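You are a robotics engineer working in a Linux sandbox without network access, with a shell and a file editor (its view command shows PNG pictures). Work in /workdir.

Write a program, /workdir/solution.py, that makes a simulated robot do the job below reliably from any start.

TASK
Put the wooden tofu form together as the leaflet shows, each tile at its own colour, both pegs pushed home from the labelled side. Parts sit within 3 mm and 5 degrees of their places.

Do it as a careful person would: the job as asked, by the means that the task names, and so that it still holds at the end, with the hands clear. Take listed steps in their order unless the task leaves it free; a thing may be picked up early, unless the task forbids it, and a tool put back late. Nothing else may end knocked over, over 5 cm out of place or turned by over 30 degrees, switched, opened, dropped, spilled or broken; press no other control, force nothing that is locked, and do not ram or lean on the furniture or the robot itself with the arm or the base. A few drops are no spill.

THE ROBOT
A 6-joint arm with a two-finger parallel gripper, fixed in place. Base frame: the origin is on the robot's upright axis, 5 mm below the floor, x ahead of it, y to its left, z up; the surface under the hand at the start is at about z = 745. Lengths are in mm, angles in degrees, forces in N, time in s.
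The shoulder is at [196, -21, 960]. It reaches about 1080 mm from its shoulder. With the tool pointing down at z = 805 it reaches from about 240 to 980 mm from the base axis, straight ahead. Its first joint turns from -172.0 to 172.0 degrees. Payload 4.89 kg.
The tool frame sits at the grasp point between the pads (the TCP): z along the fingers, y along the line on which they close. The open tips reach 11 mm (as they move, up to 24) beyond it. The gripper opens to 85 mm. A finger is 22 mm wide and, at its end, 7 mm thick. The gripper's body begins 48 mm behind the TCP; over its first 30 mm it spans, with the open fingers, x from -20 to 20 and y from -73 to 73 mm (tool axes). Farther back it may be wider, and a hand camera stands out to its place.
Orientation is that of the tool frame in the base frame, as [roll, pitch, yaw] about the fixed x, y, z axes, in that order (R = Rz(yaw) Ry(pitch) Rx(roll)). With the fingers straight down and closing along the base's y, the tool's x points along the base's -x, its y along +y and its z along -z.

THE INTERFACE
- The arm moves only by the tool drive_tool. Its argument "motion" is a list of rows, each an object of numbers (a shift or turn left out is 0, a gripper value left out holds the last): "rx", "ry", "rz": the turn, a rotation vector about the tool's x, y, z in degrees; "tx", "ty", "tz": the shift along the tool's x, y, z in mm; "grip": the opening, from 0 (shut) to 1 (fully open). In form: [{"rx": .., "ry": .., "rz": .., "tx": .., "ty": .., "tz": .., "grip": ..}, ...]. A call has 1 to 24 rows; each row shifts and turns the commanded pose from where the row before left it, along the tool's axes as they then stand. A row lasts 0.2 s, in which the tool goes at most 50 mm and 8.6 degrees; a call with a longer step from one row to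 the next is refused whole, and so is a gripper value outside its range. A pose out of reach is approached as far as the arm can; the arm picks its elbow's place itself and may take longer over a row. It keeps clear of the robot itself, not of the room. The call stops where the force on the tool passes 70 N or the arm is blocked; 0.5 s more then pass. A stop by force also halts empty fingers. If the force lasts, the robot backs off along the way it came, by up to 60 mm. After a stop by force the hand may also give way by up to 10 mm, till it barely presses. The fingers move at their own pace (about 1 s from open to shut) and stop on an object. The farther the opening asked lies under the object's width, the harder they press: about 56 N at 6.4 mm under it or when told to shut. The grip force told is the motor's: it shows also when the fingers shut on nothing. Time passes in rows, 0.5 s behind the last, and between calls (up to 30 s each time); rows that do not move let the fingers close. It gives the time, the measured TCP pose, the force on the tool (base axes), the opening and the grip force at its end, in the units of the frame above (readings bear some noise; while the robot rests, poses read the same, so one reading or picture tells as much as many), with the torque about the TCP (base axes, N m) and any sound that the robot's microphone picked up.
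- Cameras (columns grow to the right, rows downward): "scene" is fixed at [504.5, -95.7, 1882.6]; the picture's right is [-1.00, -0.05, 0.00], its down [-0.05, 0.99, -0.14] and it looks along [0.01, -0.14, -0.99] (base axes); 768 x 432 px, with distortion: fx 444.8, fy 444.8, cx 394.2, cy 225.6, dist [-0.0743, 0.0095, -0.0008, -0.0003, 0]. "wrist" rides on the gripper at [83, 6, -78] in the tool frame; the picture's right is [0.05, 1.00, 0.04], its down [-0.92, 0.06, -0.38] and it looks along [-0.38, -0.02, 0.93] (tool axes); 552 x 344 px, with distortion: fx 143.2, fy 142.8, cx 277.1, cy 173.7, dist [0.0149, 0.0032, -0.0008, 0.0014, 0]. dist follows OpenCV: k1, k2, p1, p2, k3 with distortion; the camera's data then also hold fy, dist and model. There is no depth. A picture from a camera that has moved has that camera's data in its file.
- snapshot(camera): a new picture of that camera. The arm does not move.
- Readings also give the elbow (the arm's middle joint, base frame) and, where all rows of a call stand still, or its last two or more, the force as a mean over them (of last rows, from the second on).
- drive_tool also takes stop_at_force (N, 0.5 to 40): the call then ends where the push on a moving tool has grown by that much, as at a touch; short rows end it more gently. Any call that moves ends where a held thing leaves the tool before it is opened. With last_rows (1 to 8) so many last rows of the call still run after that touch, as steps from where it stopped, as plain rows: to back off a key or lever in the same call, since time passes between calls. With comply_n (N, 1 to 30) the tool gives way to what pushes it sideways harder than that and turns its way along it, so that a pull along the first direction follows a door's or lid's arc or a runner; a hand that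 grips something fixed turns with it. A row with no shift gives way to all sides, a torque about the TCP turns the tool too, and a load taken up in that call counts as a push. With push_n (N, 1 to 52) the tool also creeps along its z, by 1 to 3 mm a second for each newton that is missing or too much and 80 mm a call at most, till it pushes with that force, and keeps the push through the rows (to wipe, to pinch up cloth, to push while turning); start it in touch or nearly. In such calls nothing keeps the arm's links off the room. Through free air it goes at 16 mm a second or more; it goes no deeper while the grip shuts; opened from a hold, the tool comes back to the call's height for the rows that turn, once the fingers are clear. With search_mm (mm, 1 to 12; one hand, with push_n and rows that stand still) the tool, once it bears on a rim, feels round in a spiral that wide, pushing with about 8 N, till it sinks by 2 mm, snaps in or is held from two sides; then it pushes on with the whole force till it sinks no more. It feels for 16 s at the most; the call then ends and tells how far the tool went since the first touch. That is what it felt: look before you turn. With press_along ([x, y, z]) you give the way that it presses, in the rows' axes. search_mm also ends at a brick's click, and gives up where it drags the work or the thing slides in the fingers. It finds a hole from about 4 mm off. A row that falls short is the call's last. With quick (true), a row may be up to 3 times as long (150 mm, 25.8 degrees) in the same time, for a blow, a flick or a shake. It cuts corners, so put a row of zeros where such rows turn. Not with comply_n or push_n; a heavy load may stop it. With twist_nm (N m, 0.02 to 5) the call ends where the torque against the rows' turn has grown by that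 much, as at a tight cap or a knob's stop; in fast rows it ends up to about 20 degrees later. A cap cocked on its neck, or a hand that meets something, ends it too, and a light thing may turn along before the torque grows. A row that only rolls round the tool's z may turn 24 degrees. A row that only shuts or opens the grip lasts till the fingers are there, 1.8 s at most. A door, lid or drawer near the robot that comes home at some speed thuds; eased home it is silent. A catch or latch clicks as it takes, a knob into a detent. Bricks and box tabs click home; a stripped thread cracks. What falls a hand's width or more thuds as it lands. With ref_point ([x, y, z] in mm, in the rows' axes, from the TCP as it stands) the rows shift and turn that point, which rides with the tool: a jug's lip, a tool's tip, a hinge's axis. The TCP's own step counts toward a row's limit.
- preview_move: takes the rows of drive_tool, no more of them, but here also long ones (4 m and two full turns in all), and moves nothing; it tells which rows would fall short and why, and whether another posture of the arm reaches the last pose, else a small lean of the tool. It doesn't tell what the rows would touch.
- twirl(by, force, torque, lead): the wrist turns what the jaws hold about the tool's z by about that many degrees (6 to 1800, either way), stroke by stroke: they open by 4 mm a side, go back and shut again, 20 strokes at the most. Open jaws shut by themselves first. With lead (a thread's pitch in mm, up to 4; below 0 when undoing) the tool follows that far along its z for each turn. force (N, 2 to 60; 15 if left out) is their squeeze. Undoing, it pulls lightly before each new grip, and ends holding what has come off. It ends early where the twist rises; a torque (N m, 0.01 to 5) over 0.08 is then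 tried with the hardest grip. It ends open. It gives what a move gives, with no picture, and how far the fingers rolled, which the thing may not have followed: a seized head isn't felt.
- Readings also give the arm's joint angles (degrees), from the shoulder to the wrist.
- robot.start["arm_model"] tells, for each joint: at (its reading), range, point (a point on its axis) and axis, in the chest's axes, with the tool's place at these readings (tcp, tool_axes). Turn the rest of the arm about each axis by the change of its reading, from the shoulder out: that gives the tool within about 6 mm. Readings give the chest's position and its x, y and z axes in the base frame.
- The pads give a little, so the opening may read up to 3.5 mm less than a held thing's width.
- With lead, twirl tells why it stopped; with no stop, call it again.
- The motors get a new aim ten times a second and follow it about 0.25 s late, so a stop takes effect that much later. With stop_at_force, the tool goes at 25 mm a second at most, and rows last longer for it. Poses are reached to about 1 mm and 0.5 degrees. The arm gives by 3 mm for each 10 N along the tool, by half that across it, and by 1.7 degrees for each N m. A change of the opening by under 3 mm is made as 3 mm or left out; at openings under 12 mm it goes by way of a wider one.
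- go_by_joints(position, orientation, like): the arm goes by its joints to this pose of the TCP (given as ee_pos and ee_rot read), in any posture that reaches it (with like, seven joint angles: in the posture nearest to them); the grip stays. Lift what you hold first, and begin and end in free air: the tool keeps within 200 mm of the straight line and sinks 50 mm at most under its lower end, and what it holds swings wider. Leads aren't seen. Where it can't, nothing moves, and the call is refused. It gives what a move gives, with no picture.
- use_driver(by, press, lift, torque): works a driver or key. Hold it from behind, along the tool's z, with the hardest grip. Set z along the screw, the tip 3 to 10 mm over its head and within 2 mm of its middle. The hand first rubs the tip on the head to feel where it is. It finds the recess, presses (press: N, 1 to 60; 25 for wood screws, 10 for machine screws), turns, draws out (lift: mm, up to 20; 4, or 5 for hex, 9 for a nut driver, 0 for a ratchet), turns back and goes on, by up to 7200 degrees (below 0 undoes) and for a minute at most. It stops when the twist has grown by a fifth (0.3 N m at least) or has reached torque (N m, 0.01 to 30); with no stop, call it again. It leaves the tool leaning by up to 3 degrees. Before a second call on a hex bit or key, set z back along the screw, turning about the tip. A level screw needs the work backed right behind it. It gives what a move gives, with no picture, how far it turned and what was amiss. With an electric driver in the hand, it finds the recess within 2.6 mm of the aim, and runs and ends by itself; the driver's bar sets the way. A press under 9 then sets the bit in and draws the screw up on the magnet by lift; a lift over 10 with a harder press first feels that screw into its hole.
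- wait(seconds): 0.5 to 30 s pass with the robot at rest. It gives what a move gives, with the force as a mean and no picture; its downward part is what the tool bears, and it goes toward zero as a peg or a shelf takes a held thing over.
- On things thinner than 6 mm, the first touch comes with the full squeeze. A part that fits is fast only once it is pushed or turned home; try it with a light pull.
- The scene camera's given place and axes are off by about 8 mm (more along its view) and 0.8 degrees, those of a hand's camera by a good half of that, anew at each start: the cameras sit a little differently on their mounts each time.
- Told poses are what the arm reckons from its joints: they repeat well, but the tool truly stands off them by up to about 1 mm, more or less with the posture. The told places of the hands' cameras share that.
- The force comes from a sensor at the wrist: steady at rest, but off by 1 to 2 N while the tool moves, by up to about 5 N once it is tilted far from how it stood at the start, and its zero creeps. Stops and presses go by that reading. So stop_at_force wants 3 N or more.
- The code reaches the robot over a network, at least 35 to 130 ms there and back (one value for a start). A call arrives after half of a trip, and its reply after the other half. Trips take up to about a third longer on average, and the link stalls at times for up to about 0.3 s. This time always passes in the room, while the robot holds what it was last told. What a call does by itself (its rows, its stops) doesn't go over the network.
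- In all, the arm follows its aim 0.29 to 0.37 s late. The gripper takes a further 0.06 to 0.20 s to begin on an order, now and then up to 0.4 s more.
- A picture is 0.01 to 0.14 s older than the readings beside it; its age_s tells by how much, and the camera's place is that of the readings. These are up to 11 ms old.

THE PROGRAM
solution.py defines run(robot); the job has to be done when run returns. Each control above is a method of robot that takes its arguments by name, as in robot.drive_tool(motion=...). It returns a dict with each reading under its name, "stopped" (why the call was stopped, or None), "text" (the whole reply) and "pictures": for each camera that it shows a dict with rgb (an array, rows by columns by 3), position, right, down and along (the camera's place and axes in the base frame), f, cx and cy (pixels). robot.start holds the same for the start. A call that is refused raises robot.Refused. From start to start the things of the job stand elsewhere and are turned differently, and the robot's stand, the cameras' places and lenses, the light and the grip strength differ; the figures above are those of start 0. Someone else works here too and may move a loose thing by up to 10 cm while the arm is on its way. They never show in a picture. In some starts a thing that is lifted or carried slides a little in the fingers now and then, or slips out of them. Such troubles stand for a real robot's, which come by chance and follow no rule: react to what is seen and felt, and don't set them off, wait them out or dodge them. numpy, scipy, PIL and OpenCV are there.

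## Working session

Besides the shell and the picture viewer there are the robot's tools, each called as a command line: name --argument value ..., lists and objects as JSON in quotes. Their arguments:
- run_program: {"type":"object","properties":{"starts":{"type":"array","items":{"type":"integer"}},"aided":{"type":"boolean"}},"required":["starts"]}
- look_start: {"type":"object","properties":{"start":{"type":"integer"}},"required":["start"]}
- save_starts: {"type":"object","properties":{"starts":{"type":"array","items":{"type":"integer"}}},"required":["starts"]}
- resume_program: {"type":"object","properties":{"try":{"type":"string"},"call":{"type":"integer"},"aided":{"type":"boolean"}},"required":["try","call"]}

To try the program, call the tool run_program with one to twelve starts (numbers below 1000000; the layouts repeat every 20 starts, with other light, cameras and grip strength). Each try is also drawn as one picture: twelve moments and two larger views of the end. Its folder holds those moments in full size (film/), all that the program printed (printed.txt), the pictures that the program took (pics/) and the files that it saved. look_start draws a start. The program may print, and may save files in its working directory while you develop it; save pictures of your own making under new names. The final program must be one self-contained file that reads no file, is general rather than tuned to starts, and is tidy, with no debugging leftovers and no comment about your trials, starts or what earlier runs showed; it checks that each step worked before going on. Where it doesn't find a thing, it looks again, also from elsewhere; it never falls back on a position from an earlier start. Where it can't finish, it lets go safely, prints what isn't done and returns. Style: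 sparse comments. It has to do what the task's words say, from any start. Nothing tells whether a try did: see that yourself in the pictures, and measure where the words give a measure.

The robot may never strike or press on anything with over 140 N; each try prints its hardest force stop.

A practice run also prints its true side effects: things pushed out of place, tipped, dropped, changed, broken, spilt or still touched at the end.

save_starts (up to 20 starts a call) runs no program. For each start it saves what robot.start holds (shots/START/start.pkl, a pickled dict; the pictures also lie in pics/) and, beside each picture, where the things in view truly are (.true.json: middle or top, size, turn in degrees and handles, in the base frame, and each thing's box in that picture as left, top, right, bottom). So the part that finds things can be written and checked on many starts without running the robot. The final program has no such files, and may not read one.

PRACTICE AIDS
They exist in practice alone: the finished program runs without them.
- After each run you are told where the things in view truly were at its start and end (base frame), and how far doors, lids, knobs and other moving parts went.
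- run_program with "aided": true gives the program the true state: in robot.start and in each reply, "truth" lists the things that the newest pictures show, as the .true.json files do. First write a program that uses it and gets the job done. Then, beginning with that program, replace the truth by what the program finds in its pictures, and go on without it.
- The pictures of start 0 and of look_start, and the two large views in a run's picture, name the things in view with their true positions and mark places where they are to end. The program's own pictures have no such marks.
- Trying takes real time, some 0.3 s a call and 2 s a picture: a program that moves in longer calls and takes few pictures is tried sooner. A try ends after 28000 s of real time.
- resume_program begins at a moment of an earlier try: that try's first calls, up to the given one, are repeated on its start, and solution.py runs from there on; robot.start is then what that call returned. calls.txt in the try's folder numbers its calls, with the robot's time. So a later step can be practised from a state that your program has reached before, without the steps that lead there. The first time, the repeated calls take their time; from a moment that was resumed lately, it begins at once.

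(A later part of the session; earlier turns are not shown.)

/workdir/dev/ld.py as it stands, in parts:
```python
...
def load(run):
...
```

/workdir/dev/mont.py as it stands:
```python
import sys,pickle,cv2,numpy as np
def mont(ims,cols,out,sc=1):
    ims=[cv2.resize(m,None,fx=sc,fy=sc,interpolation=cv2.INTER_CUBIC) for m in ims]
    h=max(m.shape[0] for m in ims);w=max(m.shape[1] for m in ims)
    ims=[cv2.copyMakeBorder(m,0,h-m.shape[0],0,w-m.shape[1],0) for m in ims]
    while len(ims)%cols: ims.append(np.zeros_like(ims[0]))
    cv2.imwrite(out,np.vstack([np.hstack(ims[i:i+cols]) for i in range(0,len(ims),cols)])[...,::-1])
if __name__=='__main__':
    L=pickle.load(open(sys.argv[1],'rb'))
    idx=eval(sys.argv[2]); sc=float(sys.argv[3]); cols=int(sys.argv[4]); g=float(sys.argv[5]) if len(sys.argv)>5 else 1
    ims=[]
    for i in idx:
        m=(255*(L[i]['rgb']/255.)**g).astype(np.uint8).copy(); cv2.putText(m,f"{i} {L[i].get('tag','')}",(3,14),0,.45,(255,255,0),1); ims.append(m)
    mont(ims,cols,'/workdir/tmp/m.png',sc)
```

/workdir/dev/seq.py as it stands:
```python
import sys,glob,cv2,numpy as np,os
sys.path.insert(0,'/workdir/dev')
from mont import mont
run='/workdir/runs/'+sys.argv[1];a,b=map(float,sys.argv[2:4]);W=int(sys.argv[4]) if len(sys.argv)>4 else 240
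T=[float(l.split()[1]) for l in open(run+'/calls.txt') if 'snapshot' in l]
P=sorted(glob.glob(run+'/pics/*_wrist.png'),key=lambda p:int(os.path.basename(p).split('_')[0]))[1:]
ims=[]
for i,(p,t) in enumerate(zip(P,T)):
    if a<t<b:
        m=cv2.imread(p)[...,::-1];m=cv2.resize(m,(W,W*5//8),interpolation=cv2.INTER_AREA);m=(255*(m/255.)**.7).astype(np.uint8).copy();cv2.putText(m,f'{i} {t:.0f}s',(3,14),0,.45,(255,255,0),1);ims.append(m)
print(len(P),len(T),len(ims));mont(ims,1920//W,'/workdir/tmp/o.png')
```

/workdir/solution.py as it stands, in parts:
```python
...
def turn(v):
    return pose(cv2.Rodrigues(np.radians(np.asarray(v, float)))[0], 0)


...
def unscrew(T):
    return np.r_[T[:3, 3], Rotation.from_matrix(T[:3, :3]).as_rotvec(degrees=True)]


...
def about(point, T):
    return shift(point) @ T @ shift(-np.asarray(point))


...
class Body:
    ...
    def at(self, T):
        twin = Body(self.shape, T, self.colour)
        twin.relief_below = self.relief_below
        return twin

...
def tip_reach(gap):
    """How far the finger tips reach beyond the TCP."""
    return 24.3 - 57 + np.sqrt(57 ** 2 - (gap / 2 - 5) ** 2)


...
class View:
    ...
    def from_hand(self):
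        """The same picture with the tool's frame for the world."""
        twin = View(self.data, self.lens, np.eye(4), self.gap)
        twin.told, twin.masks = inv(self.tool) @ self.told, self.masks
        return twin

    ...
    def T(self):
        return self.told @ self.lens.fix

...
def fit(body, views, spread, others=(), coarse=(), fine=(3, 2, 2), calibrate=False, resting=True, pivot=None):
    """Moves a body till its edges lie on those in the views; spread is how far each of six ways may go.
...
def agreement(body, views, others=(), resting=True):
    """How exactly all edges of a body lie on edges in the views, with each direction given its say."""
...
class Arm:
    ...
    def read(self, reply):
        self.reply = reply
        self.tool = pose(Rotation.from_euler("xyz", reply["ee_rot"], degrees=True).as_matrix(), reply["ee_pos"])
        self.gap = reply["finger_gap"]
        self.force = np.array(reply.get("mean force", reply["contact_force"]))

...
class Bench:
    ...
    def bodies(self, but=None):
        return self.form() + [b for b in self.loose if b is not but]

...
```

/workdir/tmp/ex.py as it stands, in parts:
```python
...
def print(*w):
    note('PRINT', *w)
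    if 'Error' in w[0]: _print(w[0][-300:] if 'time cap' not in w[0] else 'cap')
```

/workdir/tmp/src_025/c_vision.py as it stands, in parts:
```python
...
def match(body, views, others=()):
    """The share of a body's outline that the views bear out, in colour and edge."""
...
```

View /workdir/tmp/o.png

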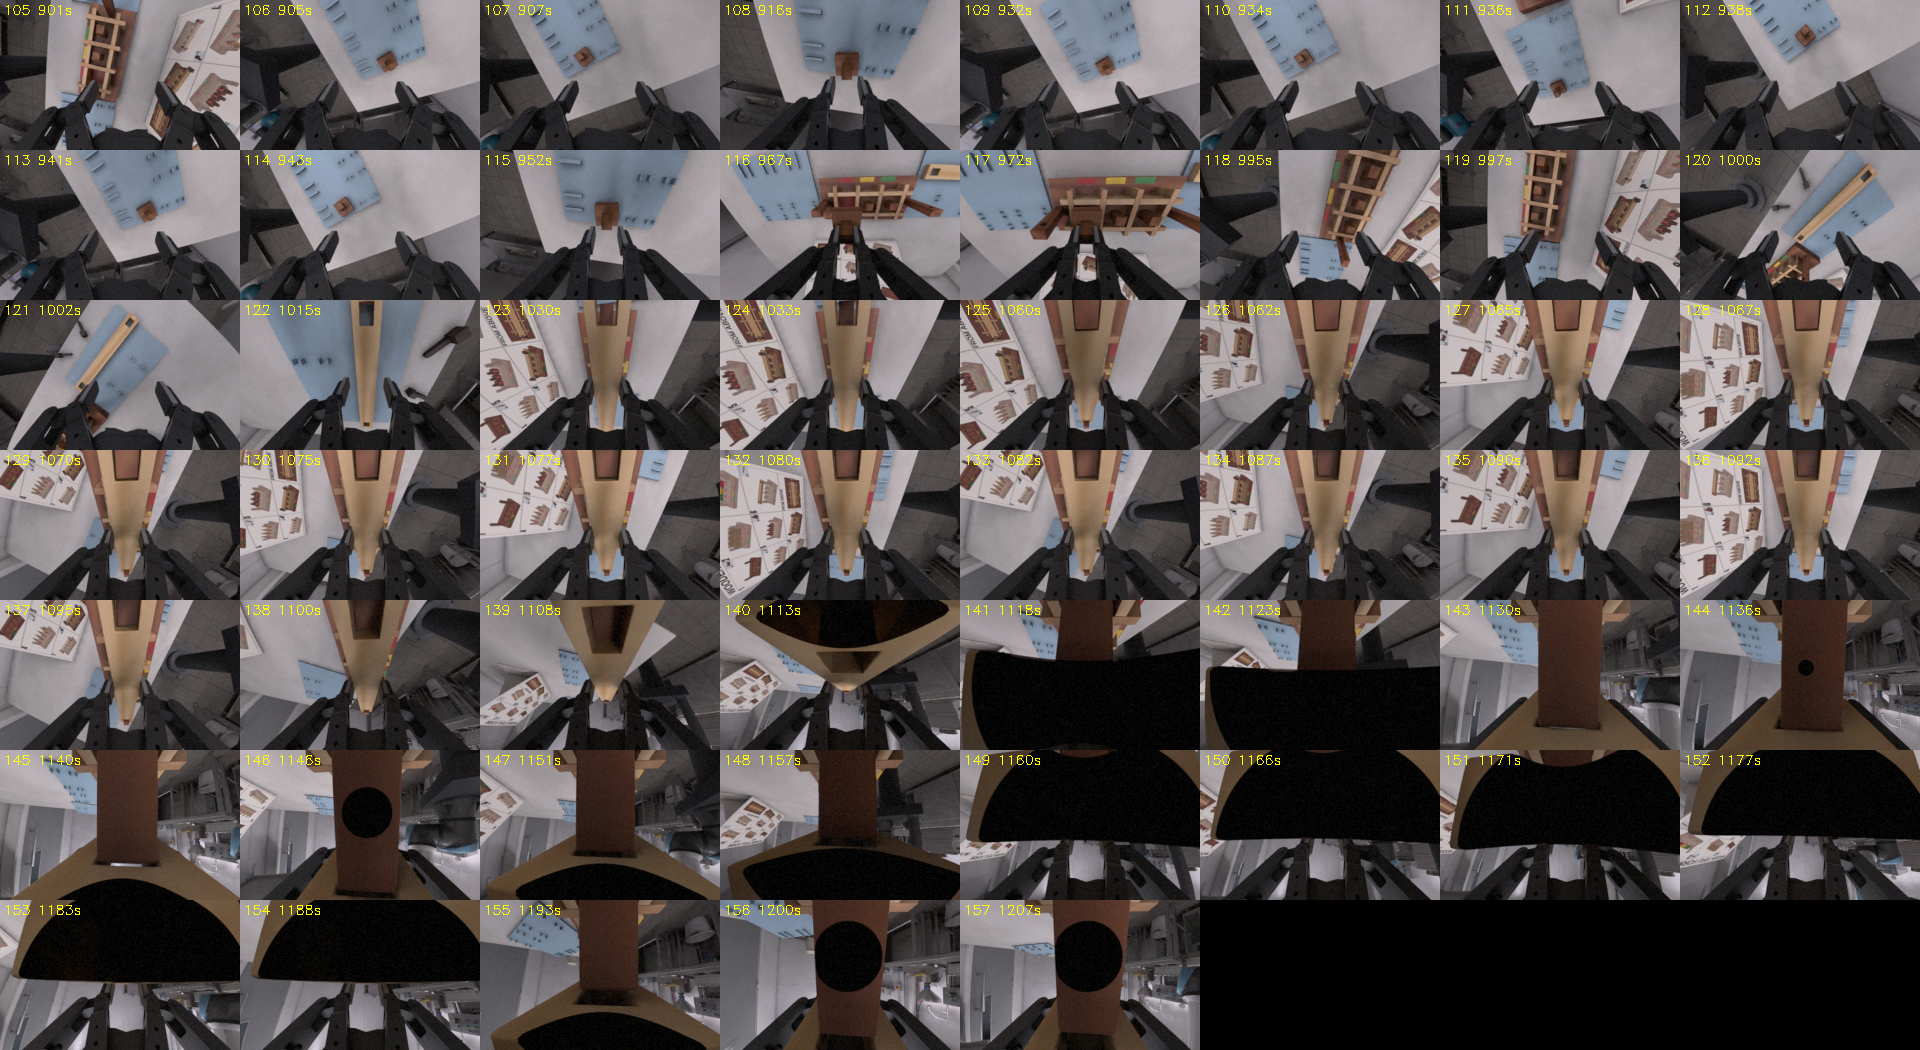

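View /workdir/runs/029_start210/film.png

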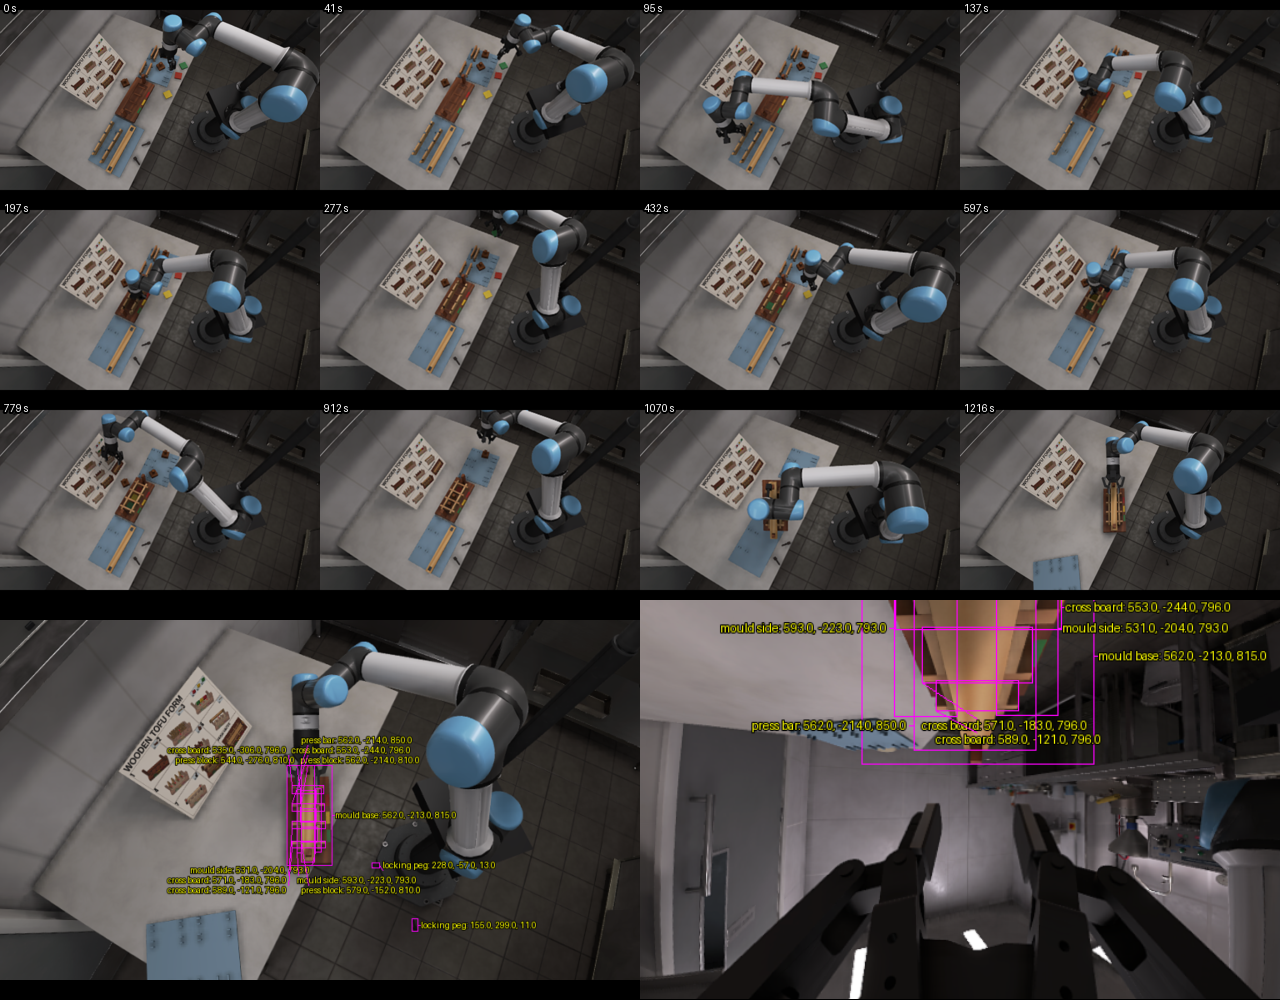

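```bash
cd /workdir && python3 dev/seq.py 029_start210 1010 1066 640; awk '$2>1010 && $2<1068' runs/029_start210/calls.txt | tr '\n' ';'; python3 - <<'E'
import glob,os,json,numpy as np
P=sorted(glob.glob('/workdir/runs/029_start210/pics/*_wrist.png'),key=lambda p:int(os.path.basename(p).split('_')[0]))[1:]
print()
for i in range(122,128):
    d=json.load(open(P[i][:-3]+'json'));print(i,d['position'],d['along'])
E
```

```text
158 158 6
650 1015.4 s drive_tool;651 1015.4 s snapshot;652 1016.7 s drive_tool;653 1019.6 s drive_tool;654 1021.6 s drive_tool;655 1023.3 s drive_tool;656 1026.4 s drive_tool;657 1030.0 s drive_tool;658 1030.0 s snapshot;659 1031.6 s drive_tool;660 1033.1 s drive_tool;661 1033.2 s snapshot;662 1034.5 s drive_tool;663 1035.7 s drive_tool;664 1039.6 s drive_tool;665 1042.2 s drive_tool;666 1043.8 s drive_tool;667 1047.0 s drive_tool;668 1048.1 s drive_tool;669 1049.2 s drive_tool;670 1050.9 s drive_tool;671 1052.1 s drive_tool;672 1053.2 s drive_tool;673 1054.3 s drive_tool;674 1055.5 s drive_tool;675 1056.6 s drive_tool;676 1057.7 s drive_tool;677 1058.7 s drive_tool;678 1059.9 s drive_tool;679 1060.0 s snapshot;680 1062.3 s drive_tool;681 1062.4 s snapshot;682 1064.9 s drive_tool;683 1065.0 s snapshot;684 1067.2 s drive_tool;685 1067.3 s snapshot;
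122 [754.3, -121.6, 893.5] [0.3936, 0.3167, -0.863]
123 [578.6, -423.5, 1011.8] [0.4048, 0.3356, -0.8505]
124 [577.7, -423.3, 1000.0] [0.412, 0.336, -0.847]
125 [577.7, -421.6, 991.8] [0.4139, 0.3356, -0.8462]
126 [526.8, -370.0, 1084.9] [0.2484, 0.3373, -0.908]
127 [706.0, -346.2, 1146.3] [0.1252, 0.1181, -0.9851]
```

View /workdir/tmp/o.png

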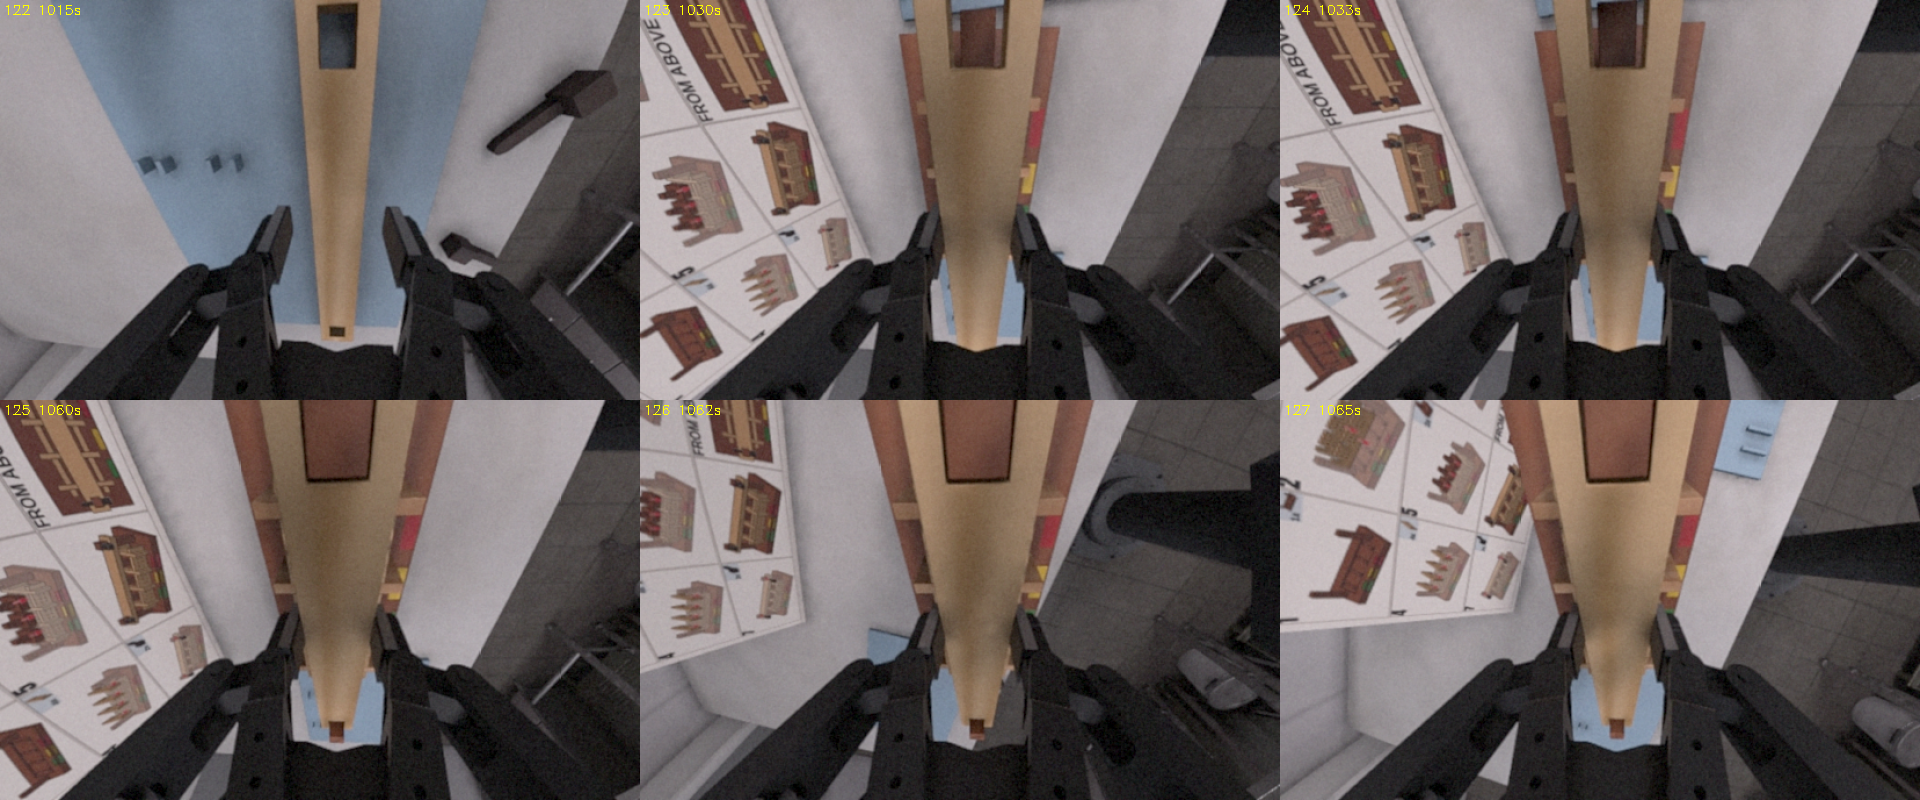

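```bash
cd /workdir; python3 - <<'E'
import glob,re,collections
import numpy as np
st=collections.defaultdict(list)
ins=collections.defaultdict(list)
for r in sorted(glob.glob('runs/016*/notes.txt')+glob.glob('runs/02[45]*/notes.txt')):
    cur=None;L=[]
    for l in open(r):
        m=re.match(r'\d+s p\d+ (mould side|\w+ tile|cross board|press block|press bar|locking peg)\s*$',l)
        if m: cur=m.group(1).split()[-1];L=[];st[cur].append((r[5:17],L))
        elif cur and re.search(' (feel|seated) ',l): L.append(l.strip())
        elif cur and ' inspect ' in l:
            v=re.search(r'\[([^\]]*)\]',l).group(1).split();ins[cur].append(list(map(float,v)))
for k,v in st.items():
    print(k,sorted(collections.Counter((sum('feel' in l for l in L),sum('seated' in l for l in L)) for r,L in v if L).items()))
for r,L in st['bar']:
    if L: print(r,*[re.sub(r'^\S+ \S+\s+','',l) for l in L],sep=' | ')
for k,v in ins.items(): print(k,len(v),np.percentile(np.abs(v),[90,100],axis=0).round(1).tolist())
E
```

```text
side [((1, 1), 37), ((2, 1), 16), ((3, 1), 2), ((4, 1), 5)]
tile [((1, 1), 87)]
board [((1, 1), 99), ((2, 1), 12), ((2, 2), 1), ((3, 1), 3), ((4, 1), 1)]
block [((1, 1), 86), ((2, 2), 1)]
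bar [((1, 1), 22), ((2, 1), 5), ((5, 5), 1), ((14, 1), 1)]
peg []
016_start10/ | feel 0 [ 0.65 0.31 40.4 ] [ 0.66 1.03 37.56] [ 0.7 0.1 -1.1] [0. 0.14 0.02] | seated [ 0.4 0.13 -1.08] [ 0.4 0.86 -0.58] [0.4 0.5 2.8] [-0.06 0.16 0. ]
016_start12/ | feel 0 [ 0.56 -0.02 36.38] [ 0.57 -0.91 35. ] [1.2 0.6 0.2] [-0.09 0.21 -0.04] | seated [-0.07 0.06 -0.55] [-0.06 -0.84 0.3 ] [1.1 0. 3.5] [ 0.14 0.26 -0.02]
016_start13/ | feel 0 [ 0.52 -0.39 38.36] [ 0.48 -2.33 42.32] [-0.5 0. 0.8] [ 0.02 -0.1 0. ] | feel 1 [-0.6 -0.02 39.21] [-0.64 0.85 34.74] [-0.6 -0.7 0.4] [ 0.13 -0.08 0. ] | seated [-0.6 -0.26 -0.62] [-0.6 1.08 -0.41] [-0.4 -0.6 1.2] [ 0.12 -0.06 0.01]
016_start17/ | feel 0 [ 0.3 -0.19 37.81] [ 0.31 -0.31 35.74] [ 0.8 -1.2 -0.8] [0.16 0.18 0.04] | seated [-0.25 0.38 2.23] [-0.22 -0.64 5.59] [-0.8 -0.7 1. ] [ 0.16 -0.01 0.09] | feel 1 [ 0.29 0.4 37.85] [ 0.35 0.73 32.62] [ 1.1 -0.1 -0.2] [0.11 0.04 0.01] | seated [ 0.87 0.52 24.91] [ 0.87 0.4 23.75] [-0.6 -0.2 -0.7] [ 0.13 0.06 -0.03] | feel 2 [ 0.42 -1.57 37.05] [ 0.43 -0.79 34.55] [ 0.6 -1.2 -0.2] [ 0.17 0.06 -0.01] | seated [ 0.3 -1.48 20.61] [ 0.31 -0.7 19.45] [-0.8 -1.3 0.1] [ 0.32 -0.32 0.01] | feel 3 [ 0.31 1.43 36.96] [ 0.31 0.52 36.9 ] [ 3.1 1.5 -0.4] [0.15 0.01 0.06] | seated [ 0.56 2.07 17.79] [ 0.57 1.16 20.44] [ 0.3 -1.3 -2.3] [0.22 0.01 0.03] | feel 4 [-1.19 0.35 34.94] [-1.19 -0.71 33.99] [ 0.4 -0.9 -10.9] [-0.14 0.52 0.02] | seated [-1.85 0.87 -0.88] [-1.63 -0.66 9.46] [ 0.7 -0.6 0.3] [0.09 0.06 0.02]
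016_start18/ | feel 0 [ 0.27 0.66 40.29] [ 0.26 0.2 38.66] [-1.2 0.3 -0.1] [-0.08 -0.11 -0.06] | seated [ 0.31 0.72 -0.44] [ 0.31 0.75 -0.14] [-0.5 -0.3 0.8] [ 0.02 -0.08 0. ]
016_start19/ | feel 0 [-0.58 -0.08 36.95] [-0.57 -0.09 38.04] [-0.9 -0.3 -1.1] [ 0.06 -0.08 0.01] | feel 1 [ 0.02 0.27 37.73] [ 0.04 0.72 35.19] [-1.1 0.2 -1.1] [ 0.01 -0.15 0. ] | seated [-0.25 0.35 -0.56] [-0.25 0.79 -0.37] [-0.9 -0.2 0.5] [ 0.04 -0.15 0. ]
016_start2/n | feel 0 [ 0.24 -0.38 39.62] [ 0.25 -0.42 37.11] [-0.7 0.2 -0.6] [-0.04 -0.07 0.01] | seated [-0.34 -0.17 -1.15] [-0.34 -0.2 -0.38] [-0.2 -0.4 1.4] [ 0.03 -0.05 0.01]
016_start3/n | feel 0 [-0.48 -0.31 35.57] [-0.48 0.23 34.72] [ 0.7 0.4 -0.4] [-0.08 0.12 -0.03] | seated [-0.9 -0.3 -0.65] [-0.9 0.25 -0.2 ] [-0.2 0.5 3. ] [-0.11 0.12 -0.04]
016_start5/n | feel 0 [ 0.32 -0.25 39.71] [ 0.25 0.25 33.71] [-0.4 -0.4 -1. ] [ 0.06 -0.04 0.01] | seated [-0.17 0.36 -0.74] [-0.17 0.4 -1.65] [-0.1 -0.7 2.3] [ 0.05 -0.3 -0.02]
016_start7/n | feel 0 [ 0.04 0.37 40.08] [ 0.06 0.27 36.77] [ 1.5 1.1 -0.6] [0.09 0.05 0.02] | seated [-0.4 -0.03 -0.43] [-0.4 -0.12 -0.91] [0. 1.2 2.5] [-0.08 0. 0. ]
024_start101 | feel 0 [ 0.49 -0.24 34.14] [ 0.48 0.26 35.34] [-0.3 0.6 -0.6] [ 0. -0.08 0.04] | feel 1 [-0.28 0.14 34.12] [-0.29 0.22 32. ] [-0.1 -0.6 -1.5] [ 0.08 -0.04 0.01] | seated [-0.31 -0.25 -0.79] [-0.31 0.24 -0.42] [-0.6 0.1 2. ] [ 0.06 -0.12 0.04]
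024_start102 | feel 0 [ 0.85 0.85 40.01] [ 0.9 -0.03 44.74] [ 0.4 -0.1 -1.1] [-0.09 0.14 0. ] | feel 1 [-0.26 0.41 41.04] [-0.26 0.47 42.02] [ 0.4 0.1 -0.3] [-0.13 0.13 0.01] | feel 2 [ 0.23 -0.96 40.54] [ 0.24 0.51 41.52] [-0.3 -1.6 0.4] [-0.01 0.11 -0.01] | feel 3 [ 0.02 0.57 40.09] [ 0.03 1.54 42.01] [-1.1 -2.6 0.4] [-0.23 0.33 0.11] | feel 4 [-0.88 -0.25 40.69] [-0.88 -0.69 42.61] [-0.2 -0.6 0.3] [-0.22 0.23 0.02] | feel 5 [ 0.46 -0.9 39.74] [ 0.46 -0.4 41.19] [ 0. -0.3 0.1] [-0.08 0.04 0.02] | feel 6 [-0.37 0.2 40.66] [-0.37 0.63 42.11] [-1.1 -0.6 0.5] [ 0.11 -0.09 0.07] | feel 7 [-0.28 -0.41 40.41] [-0.28 -0.91 42.32] [-0.2 -0.2 0.6] [-0.23 0.22 -0.01] | feel 8 [ 1.07 0.18 39.46] [ 1.07 -0.32 40.91] [-0.8 -0.8 0.4] [-0.15 0.25 -0.04] | feel 9 [-0.12 0.41 40.61] [-0.03 -0.25 47.7 ] [ 0.3 -0.2 -0.5] [-0.12 0.15 0.01] | feel 10 [ 0.41 -1. 39.9 ] [ 0.41 -1.18 41.82] [ 0.2 -0.8 0.7] [-0.14 0.09 0. ] | feel 11 [-0.35 1.32 40.4 ] [-0.34 2.55 42.33] [-1.2 -0.5 2. ] [-0.27 0.42 -0.04] | feel 12 [-1.04 -0.9 40.8 ] [-1.04 -0.84 42.73] [-0.3 -0.9 0.1] [-0.05 0.08 0.01] | feel 13 [ 1.59 -0.29 39.04] [ 1.6 -0.23 37.2 ] [ 0.5 0.6 -0.9] [-0.12 0.1 0.01] | seated [ 0.67 -0.24 -1.1 ] [ 0.68 -0.18 0.83] [-1.2 -1.8 2.2] [-0.05 0.08 0.03]
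024_start103 | feel 0 [ 0.4 -0.14 36.38] [ 0.42 0. 33.33] [-0.4 0.2 -0.6] [-0.05 -0.02 -0.01] | seated [-0.16 0.55 -0.41] [-0.16 0.69 -0.42] [-0.7 0.6 4.2] [ 0.05 -0.02 0. ]
024_start104 | feel 0 [-0.2 0.24 35.89] [-0.22 -0.47 33.08] [ 0.2 0. -0.8] [ 0. 0.03 -0.01] | seated [ 0.11 0.44 -0.7 ] [ 0.11 -0.27 -0.47] [ 0.2 -0.2 0.9] [-0.03 0.05 0.01]
024_start105 | feel 0 [ 0.18 -0. 39.39] [ 0.16 1.16 36.65] [ 1.1 0.5 -0.2] [-0.02 0.19 0.08] | seated [ 0.35 0.35 -1.01] [ 0.34 1.51 -0.97] [0.7 0.1 2.5] [-0.03 0.12 0.01]
024_start106 | feel 0 [-0.05 -0.03 35.17] [-0.06 0.16 33.25] [ 0.1 0.4 -0.3] [-0.03 0.01 0.05] | seated [ 0.41 0.34 -0.82] [ 0.41 0.1 -0.59] [-0.6 0. 4.1] [0.06 0.07 0.02]
024_start107 | feel 0 [-0.08 0.07 39.9 ] [-0.03 -0.52 34.68] [-0.3 1.1 -1.2] [-0.1 -0.01 0.03] | seated [-0.26 0.14 -0.08] [-0.26 -0.45 -0.13] [-0.2 0.2 0.7] [-0.02 -0.02 0.01]
024_start108 | feel 0 [-0.19 -0.01 34.65] [-0.18 1.01 33.92] [ 0.3 -0.8 -1. ] [0.12 0.07 0.01] | seated [-0.19 0.01 -0.52] [-0.19 1.03 -0.41] [ 0.2 -0.5 2.3] [ 0.16 -0.05 0.01]
024_start109 | feel 0 [ 0.17 -0.09 36.85] [ 0.21 0.11 32.65] [ 0.6 -0.2 -0.5] [ 0.02 0.12 -0.01] | seated [ 0.25 0.33 -0.37] [ 0.25 0.53 -1.12] [ 0.1 -0.1 1.8] [ 0.21 -0.12 0.02]
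025_start110 | feel 0 [ 0.14 -0.41 39.49] [ 0.14 -0.09 38.22] [-1.2 0.8 -0.6] [-0.08 -0.04 0.11] | seated [-0.02 -0.48 -1.07] [-0.02 -0.16 -0.91] [-0.8 0.5 3.1] [ 0. -0.1 0.06]
025_start111 | feel 0 [ 0.18 0.03 36.24] [ 0.16 0.21 33.49] [ 1.3 -0.2 -1.3] [ 0.05 0.19 -0.01] | seated [ 0.11 0.46 -0.71] [ 0.11 0.21 -0.84] [0.8 0. 1.9] [ 0. 0.15 -0.03]
025_start112 | feel 0 [-0.59 0.56 36.6 ] [-0.59 0.12 37.57] [1.6 1.1 1. ] [-0.08 -0.33 0.08] | feel 1 [-0.06 0.83 36.56] [-0.05 -0.05 34.86] [ 0.9 -0.6 -1.2] [ 0.22 0.09 -0.03] | seated [-0.18 0.52 -0.61] [-0.18 -0.37 -0.54] [-0.3 -0.4 2.3] [ 0.23 0.06 -0.01]
025_start113 | feel 0 [-0.31 0.15 39.04] [-0.32 0.47 36.66] [-0.5 -0.7 -0.6] [ 0.14 0.04 -0.03] | seated [ 0.06 0.2 -1.14] [ 0.06 0.52 -0.23] [ 0. -0.5 1. ] [ 0.04 0.02 -0.05]
025_start114 | feel 0 [ 0.66 0.6 39.29] [ 0.65 0.04 37.53] [ 0.1 1.1 -0.9] [-0.04 0.12 0.08] | seated [-0.61 0.65 -0.35] [-0.61 -0.37 -0.74] [0.7 0.2 0.5] [-0.02 0. 0.34]
025_start115 | feel 0 [-0.12 -0.05 34.63] [-0.12 0.7 35.31] [-0.5 -0.5 -1. ] [ 0.11 -0.09 0.05] | seated [-0.6 -0.35 -1.39] [-0.59 0.83 0.59] [-0.6 -0.6 0.8] [ 0.15 -0.07 0.02]
025_start116 | feel 0 [ 0.09 1. 37.04] [ 0.09 0.07 36.97] [-0.3 0.6 -0.3] [ 0.06 0.04 -0.08] | feel 1 [-0.62 1.03 38.71] [-0.71 0.11 31.99] [-0.1 -0.1 -0.2] [0.03 0.01 0. ] | seated [-0.87 1. 0.82] [-0.88 0.08 -1.03] [-0.6 0.6 0.7] [-0.09 0.08 0.02]
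025_start117 | feel 0 [ 0.04 -0.09 37.6 ] [ 0.05 -0.37 35.65] [-0.2 -0.2 0.3] [0. 0.01 0.02] | seated [-0.34 -0.14 -0.18] [-0.34 -0.41 -0.33] [0. 0. 1.3] [-0.03 -0.01 -0.02]
025_start118 | feel 0 [ 0.58 -0.51 40.41] [ 0.55 -0.09 36.13] [ 0. 0.4 -0.7] [0.09 0.11 0. ] | seated [-0.79 -0.32 -0.18] [-0.79 0.09 -0.13] [ 1.8 -0.2 2.6] [-0.05 -0.06 0.04]
025_start119 | feel 0 [ 0.69 -1. 38.05] [ 0.7 -0.56 35.78] [ 0.2 -0.5 -0.8] [ 0.09 0.05 -0.01] | seated [ 0.18 -0.59 -0.44] [ 0.19 -0.16 0.02] [ 0.3 -0.5 0.6] [ 0.02 -0.02 -0.01]
side 60 [[0.4, 0.6, 0.4, 0.5, 0.2, 0.1], [0.5, 0.7, 0.7, 1.1, 0.3, 0.3]]
tile 102 [[0.9, 0.9, 1.3, 0.6, 1.5, 0.5], [1.5, 1.8, 2.4, 2.1, 3.8, 1.0]]
board 116 [[0.7, 1.2, 0.4, 1.0, 0.5, 0.4], [1.1, 2.2, 0.8, 2.3, 0.8, 0.8]]
block 88 [[1.1, 1.3, 0.7, 1.2, 1.0, 0.6], [1.6, 2.0, 2.1, 2.7, 1.8, 1.2]]
bar 29 [[0.7, 0.7, 1.0, 0.8, 0.2, 0.2], [1.0, 0.9, 1.1, 1.4, 0.4, 0.3]]
peg 100 [[0.5, 0.7, 0.9, 2.2, 2.1, 0.9], [0.9, 1.2, 1.4, 3.1, 3.3, 1.5]]
```

```bash
cd /workdir; cmp solution.py tmp/solution_029.py && echo same; sed -n '/press bar/,/locking peg/p' runs/016_start17/notes.txt | cut -c1-170 | head -40; cat > dev/t10.py <<'E'
exec(open('/workdir/dev/ld.py').read().split("if __name__")[0])
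def pitches(v,held):
    hand=[v.from_hand()];others=[b.at(inv(v.tool)@b.T) for b in v.bodies[:13]];pads=Z*(tip_reach(v.gap)-8);out=[]
    for a in np.arange(-10,10.1,2):
        p=fit(held.at(about(pads,turn(Y*a))@held.T),hand,[0.5,0.5,0.02,0.02,2,0.4],others=others,resting=False,pivot=pads)
        out.append((agreement(p,hand,others,False),unscrew(about(-pads,p.T@inv(held.T)))[4]))
    out.sort(reverse=True);return out
if __name__=='__main__':
  for run in sys.argv[1:]:
    for r in sorted(glob.glob(f'/workdir/runs/{run}*')):
        V=[v for v in load(os.path.basename(r)) if v.held and v.held.kind=='bar']
        if len(V)<2: continue
        row=''
        for v in V:
            o=pitches(v,V[1].held);alt=[x for x in o if abs(x[1]-o[0][1])>1][0]
            row+=f' | {o[0][1]:5.2f} ({o[0][0]:.2f}; {alt[1]:.1f} {alt[0]:.2f})'
        print(r[-9:],row,flush=True)
E
python3 dev/t10.py 016_start17 024 025
```

```text
same
958s p117 press bar
963s p119   seen 0.93 [ 0. -0. 1.] 0.01 8.06 [vs truth [-0.56 0.84 -0.34] y0.4 t0/0]
963s p119   plan 0.21 52.37 [-45.46 0. 24.77] 0.00
977s p120   pre-grasp 0.90 [vs truth [-0.45 0.85 -0.41] y0.5 t0/0]
981s p120   at grasp [-0.72 0.1 -0.33 -0. 0.01 0.19]
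983s p120   gap 36.50 36.37 56.60 [ 0.51 -1.01 0.63]
991s p121   held 0.16 0.87 0.87 [ 0.26 -0.17 0. 0. -0.33]
991s p121   base 0.91 0.92 [-0.17 0.29 -0.08 0.04]
995s p122   held 0.16 0.89 0.89 [-0.01 0.05 0. -0. -0.05]
995s p122   base 0.90 0.93 [ 0.15 0.15 -0. -0.04]
1003s p122   aligned [ 0.64 0.2 45.61] [ 0.74 0.52 53.03] [0. 0.]
1007s p122   feel 0 [ 0.3 -0.19 37.81] [ 0.31 -0.31 35.74] [ 0.8 -1.2 -0.8] [0.16 0.18 0.04]
1012s p122   seated [-0.25 0.38 2.23] [-0.22 -0.64 5.59] [-0.8 -0.7 1. ] [ 0.16 -0.01 0.09]
1019s p122   aligned [-0.6 -0.12 39.22] [-0.44 0.2 48.45] [-0.27 0.24]
1021s p122   feel 1 [ 0.29 0.4 37.85] [ 0.35 0.73 32.62] [ 1.1 -0.1 -0.2] [0.11 0.04 0.01]
1025s p122   seated [ 0.87 0.52 24.91] [ 0.87 0.4 23.75] [-0.6 -0.2 -0.7] [ 0.13 0.06 -0.03]
1034s p122   aligned [ 0.18 -1.74 37.08] [ 0.22 -0.51 40.89] [ 0.04 -0.51]
1036s p122   feel 2 [ 0.42 -1.57 37.05] [ 0.43 -0.79 34.55] [ 0.6 -1.2 -0.2] [ 0.17 0.06 -0.01]
1040s p122   seated [ 0.3 -1.48 20.61] [ 0.31 -0.7 19.45] [-0.8 -1.3 0.1] [ 0.32 -0.32 0.01]
1042s p123   held 0.11 0.62 0.82 [-0.54 0.08 0.02 3.55 0. ]
1042s p123   base 0.88 0.77 [-0.08 -1.12 0.24 -0.11]
1050s p123   aligned [ 0.38 1.44 37.79] [ 0.49 0.47 45.41] [0.38 0.49]
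1052s p123   feel 3 [ 0.31 1.43 36.96] [ 0.31 0.52 36.9 ] [ 3.1 1.5 -0.4] [0.15 0.01 0.06]
1056s p123   seated [ 0.56 2.07 17.79] [ 0.57 1.16 20.44] [ 0.3 -1.3 -2.3] [0.22 0.01 0.03]
1067s p123   aligned [-0.74 0.47 35.65] [-0.69 -0.64 40.58] [-0.71 -0.13]
1069s p123   feel 4 [-1.19 0.35 34.94] [-1.19 -0.71 33.99] [ 0.4 -0.9 -10.9] [-0.14 0.52 0.02]
1074s p123   seated [-1.85 0.87 -0.88] [-1.63 -0.66 9.46] [ 0.7 -0.6 0.3] [0.09 0.06 0.02]
1085s p125   base 0.91 0.91 [-0.89 0.39 -0.22 -0.17]
1085s p125   merits [1.94 1.84]
1085s p125   inspect 0.90 [-0.23 0.15 -0.93 -0.09 -0.34 0.07] [vs truth [ 0.21 0.72 -1.11] y-0.3 t0/0]
1085s p125 locking peg
6_start17  | -0.16 (0.88; -5.4 0.50) | -0.38 (0.90; -2.3 0.55) |  3.66 (0.83; 1.0 0.78)
_start101  |  0.29 (0.88; 2.1 0.67) |  0.31 (0.85; -1.6 0.55)
_start102  |  0.44 (0.70; -3.3 0.56) |  0.16 (0.56; -1.0 0.55) | -4.12 (0.58; 0.2 0.57) | -3.91 (0.56; 0.3 0.55) | -3.23 (0.63; 3.3 0.57) |  0.40 (0.60; 3.4 0.59)
_start103  |  0.03 (0.73; -1.4 0.68) |  0.29 (0.71; -2.6 0.67)
_start104  |  0.21 (0.78; -5.3 0.46) |  0.24 (0.83; -6.0 0.51)
_start105  | -0.54 (0.80; 0.5 0.74) | -0.36 (0.77; -2.0 0.55)
_start106  |  0.23 (0.79; -3.0 0.46) |  0.25 (0.81; -2.4 0.51)
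_start107  | -0.61 (0.82; -7.5 0.55) | -0.90 (0.81; 0.3 0.75)
_start108  |  0.11 (0.74; -2.4 0.55) |  0.23 (0.72; -1.8 0.61)
_start109  |  0.38 (0.65; -6.4 0.57) |  0.79 (0.73; -10.8 0.62)
_start110  |  0.10 (0.85; 1.3 0.77) |  0.20 (0.84; 2.2 0.75)
_start111  |  0.35 (0.82; -1.6 0.54) |  0.47 (0.73; 2.6 0.63)
_start112  |  0.20 (0.78; -4.3 0.46) |  0.01 (0.79; 1.7 0.58)
_start113  |  0.30 (0.68; 2.2 0.58) |  0.60 (0.74; -6.4 0.61)
_start114  |  0.27 (0.81; 5.6 0.46) |  0.40 (0.71; 2.4 0.40)
_start115  | -0.63 (0.89; 0.5 0.81) | -0.64 (0.86; 0.5 0.81)
_start116  |  0.62 (0.63; 9.3 0.49) |  0.66 (0.64; -2.1 0.59)
_start117  | -0.06 (0.81; 2.2 0.69) |  0.13 (0.78; 2.5 0.57)
_start118  |  0.51 (0.90; -5.6 0.55) |  0.50 (0.80; -4.1 0.55)
_start119  |  0.66 (0.86; -0.5 0.66) |  0.91 (0.84; -7.9 0.61)
```

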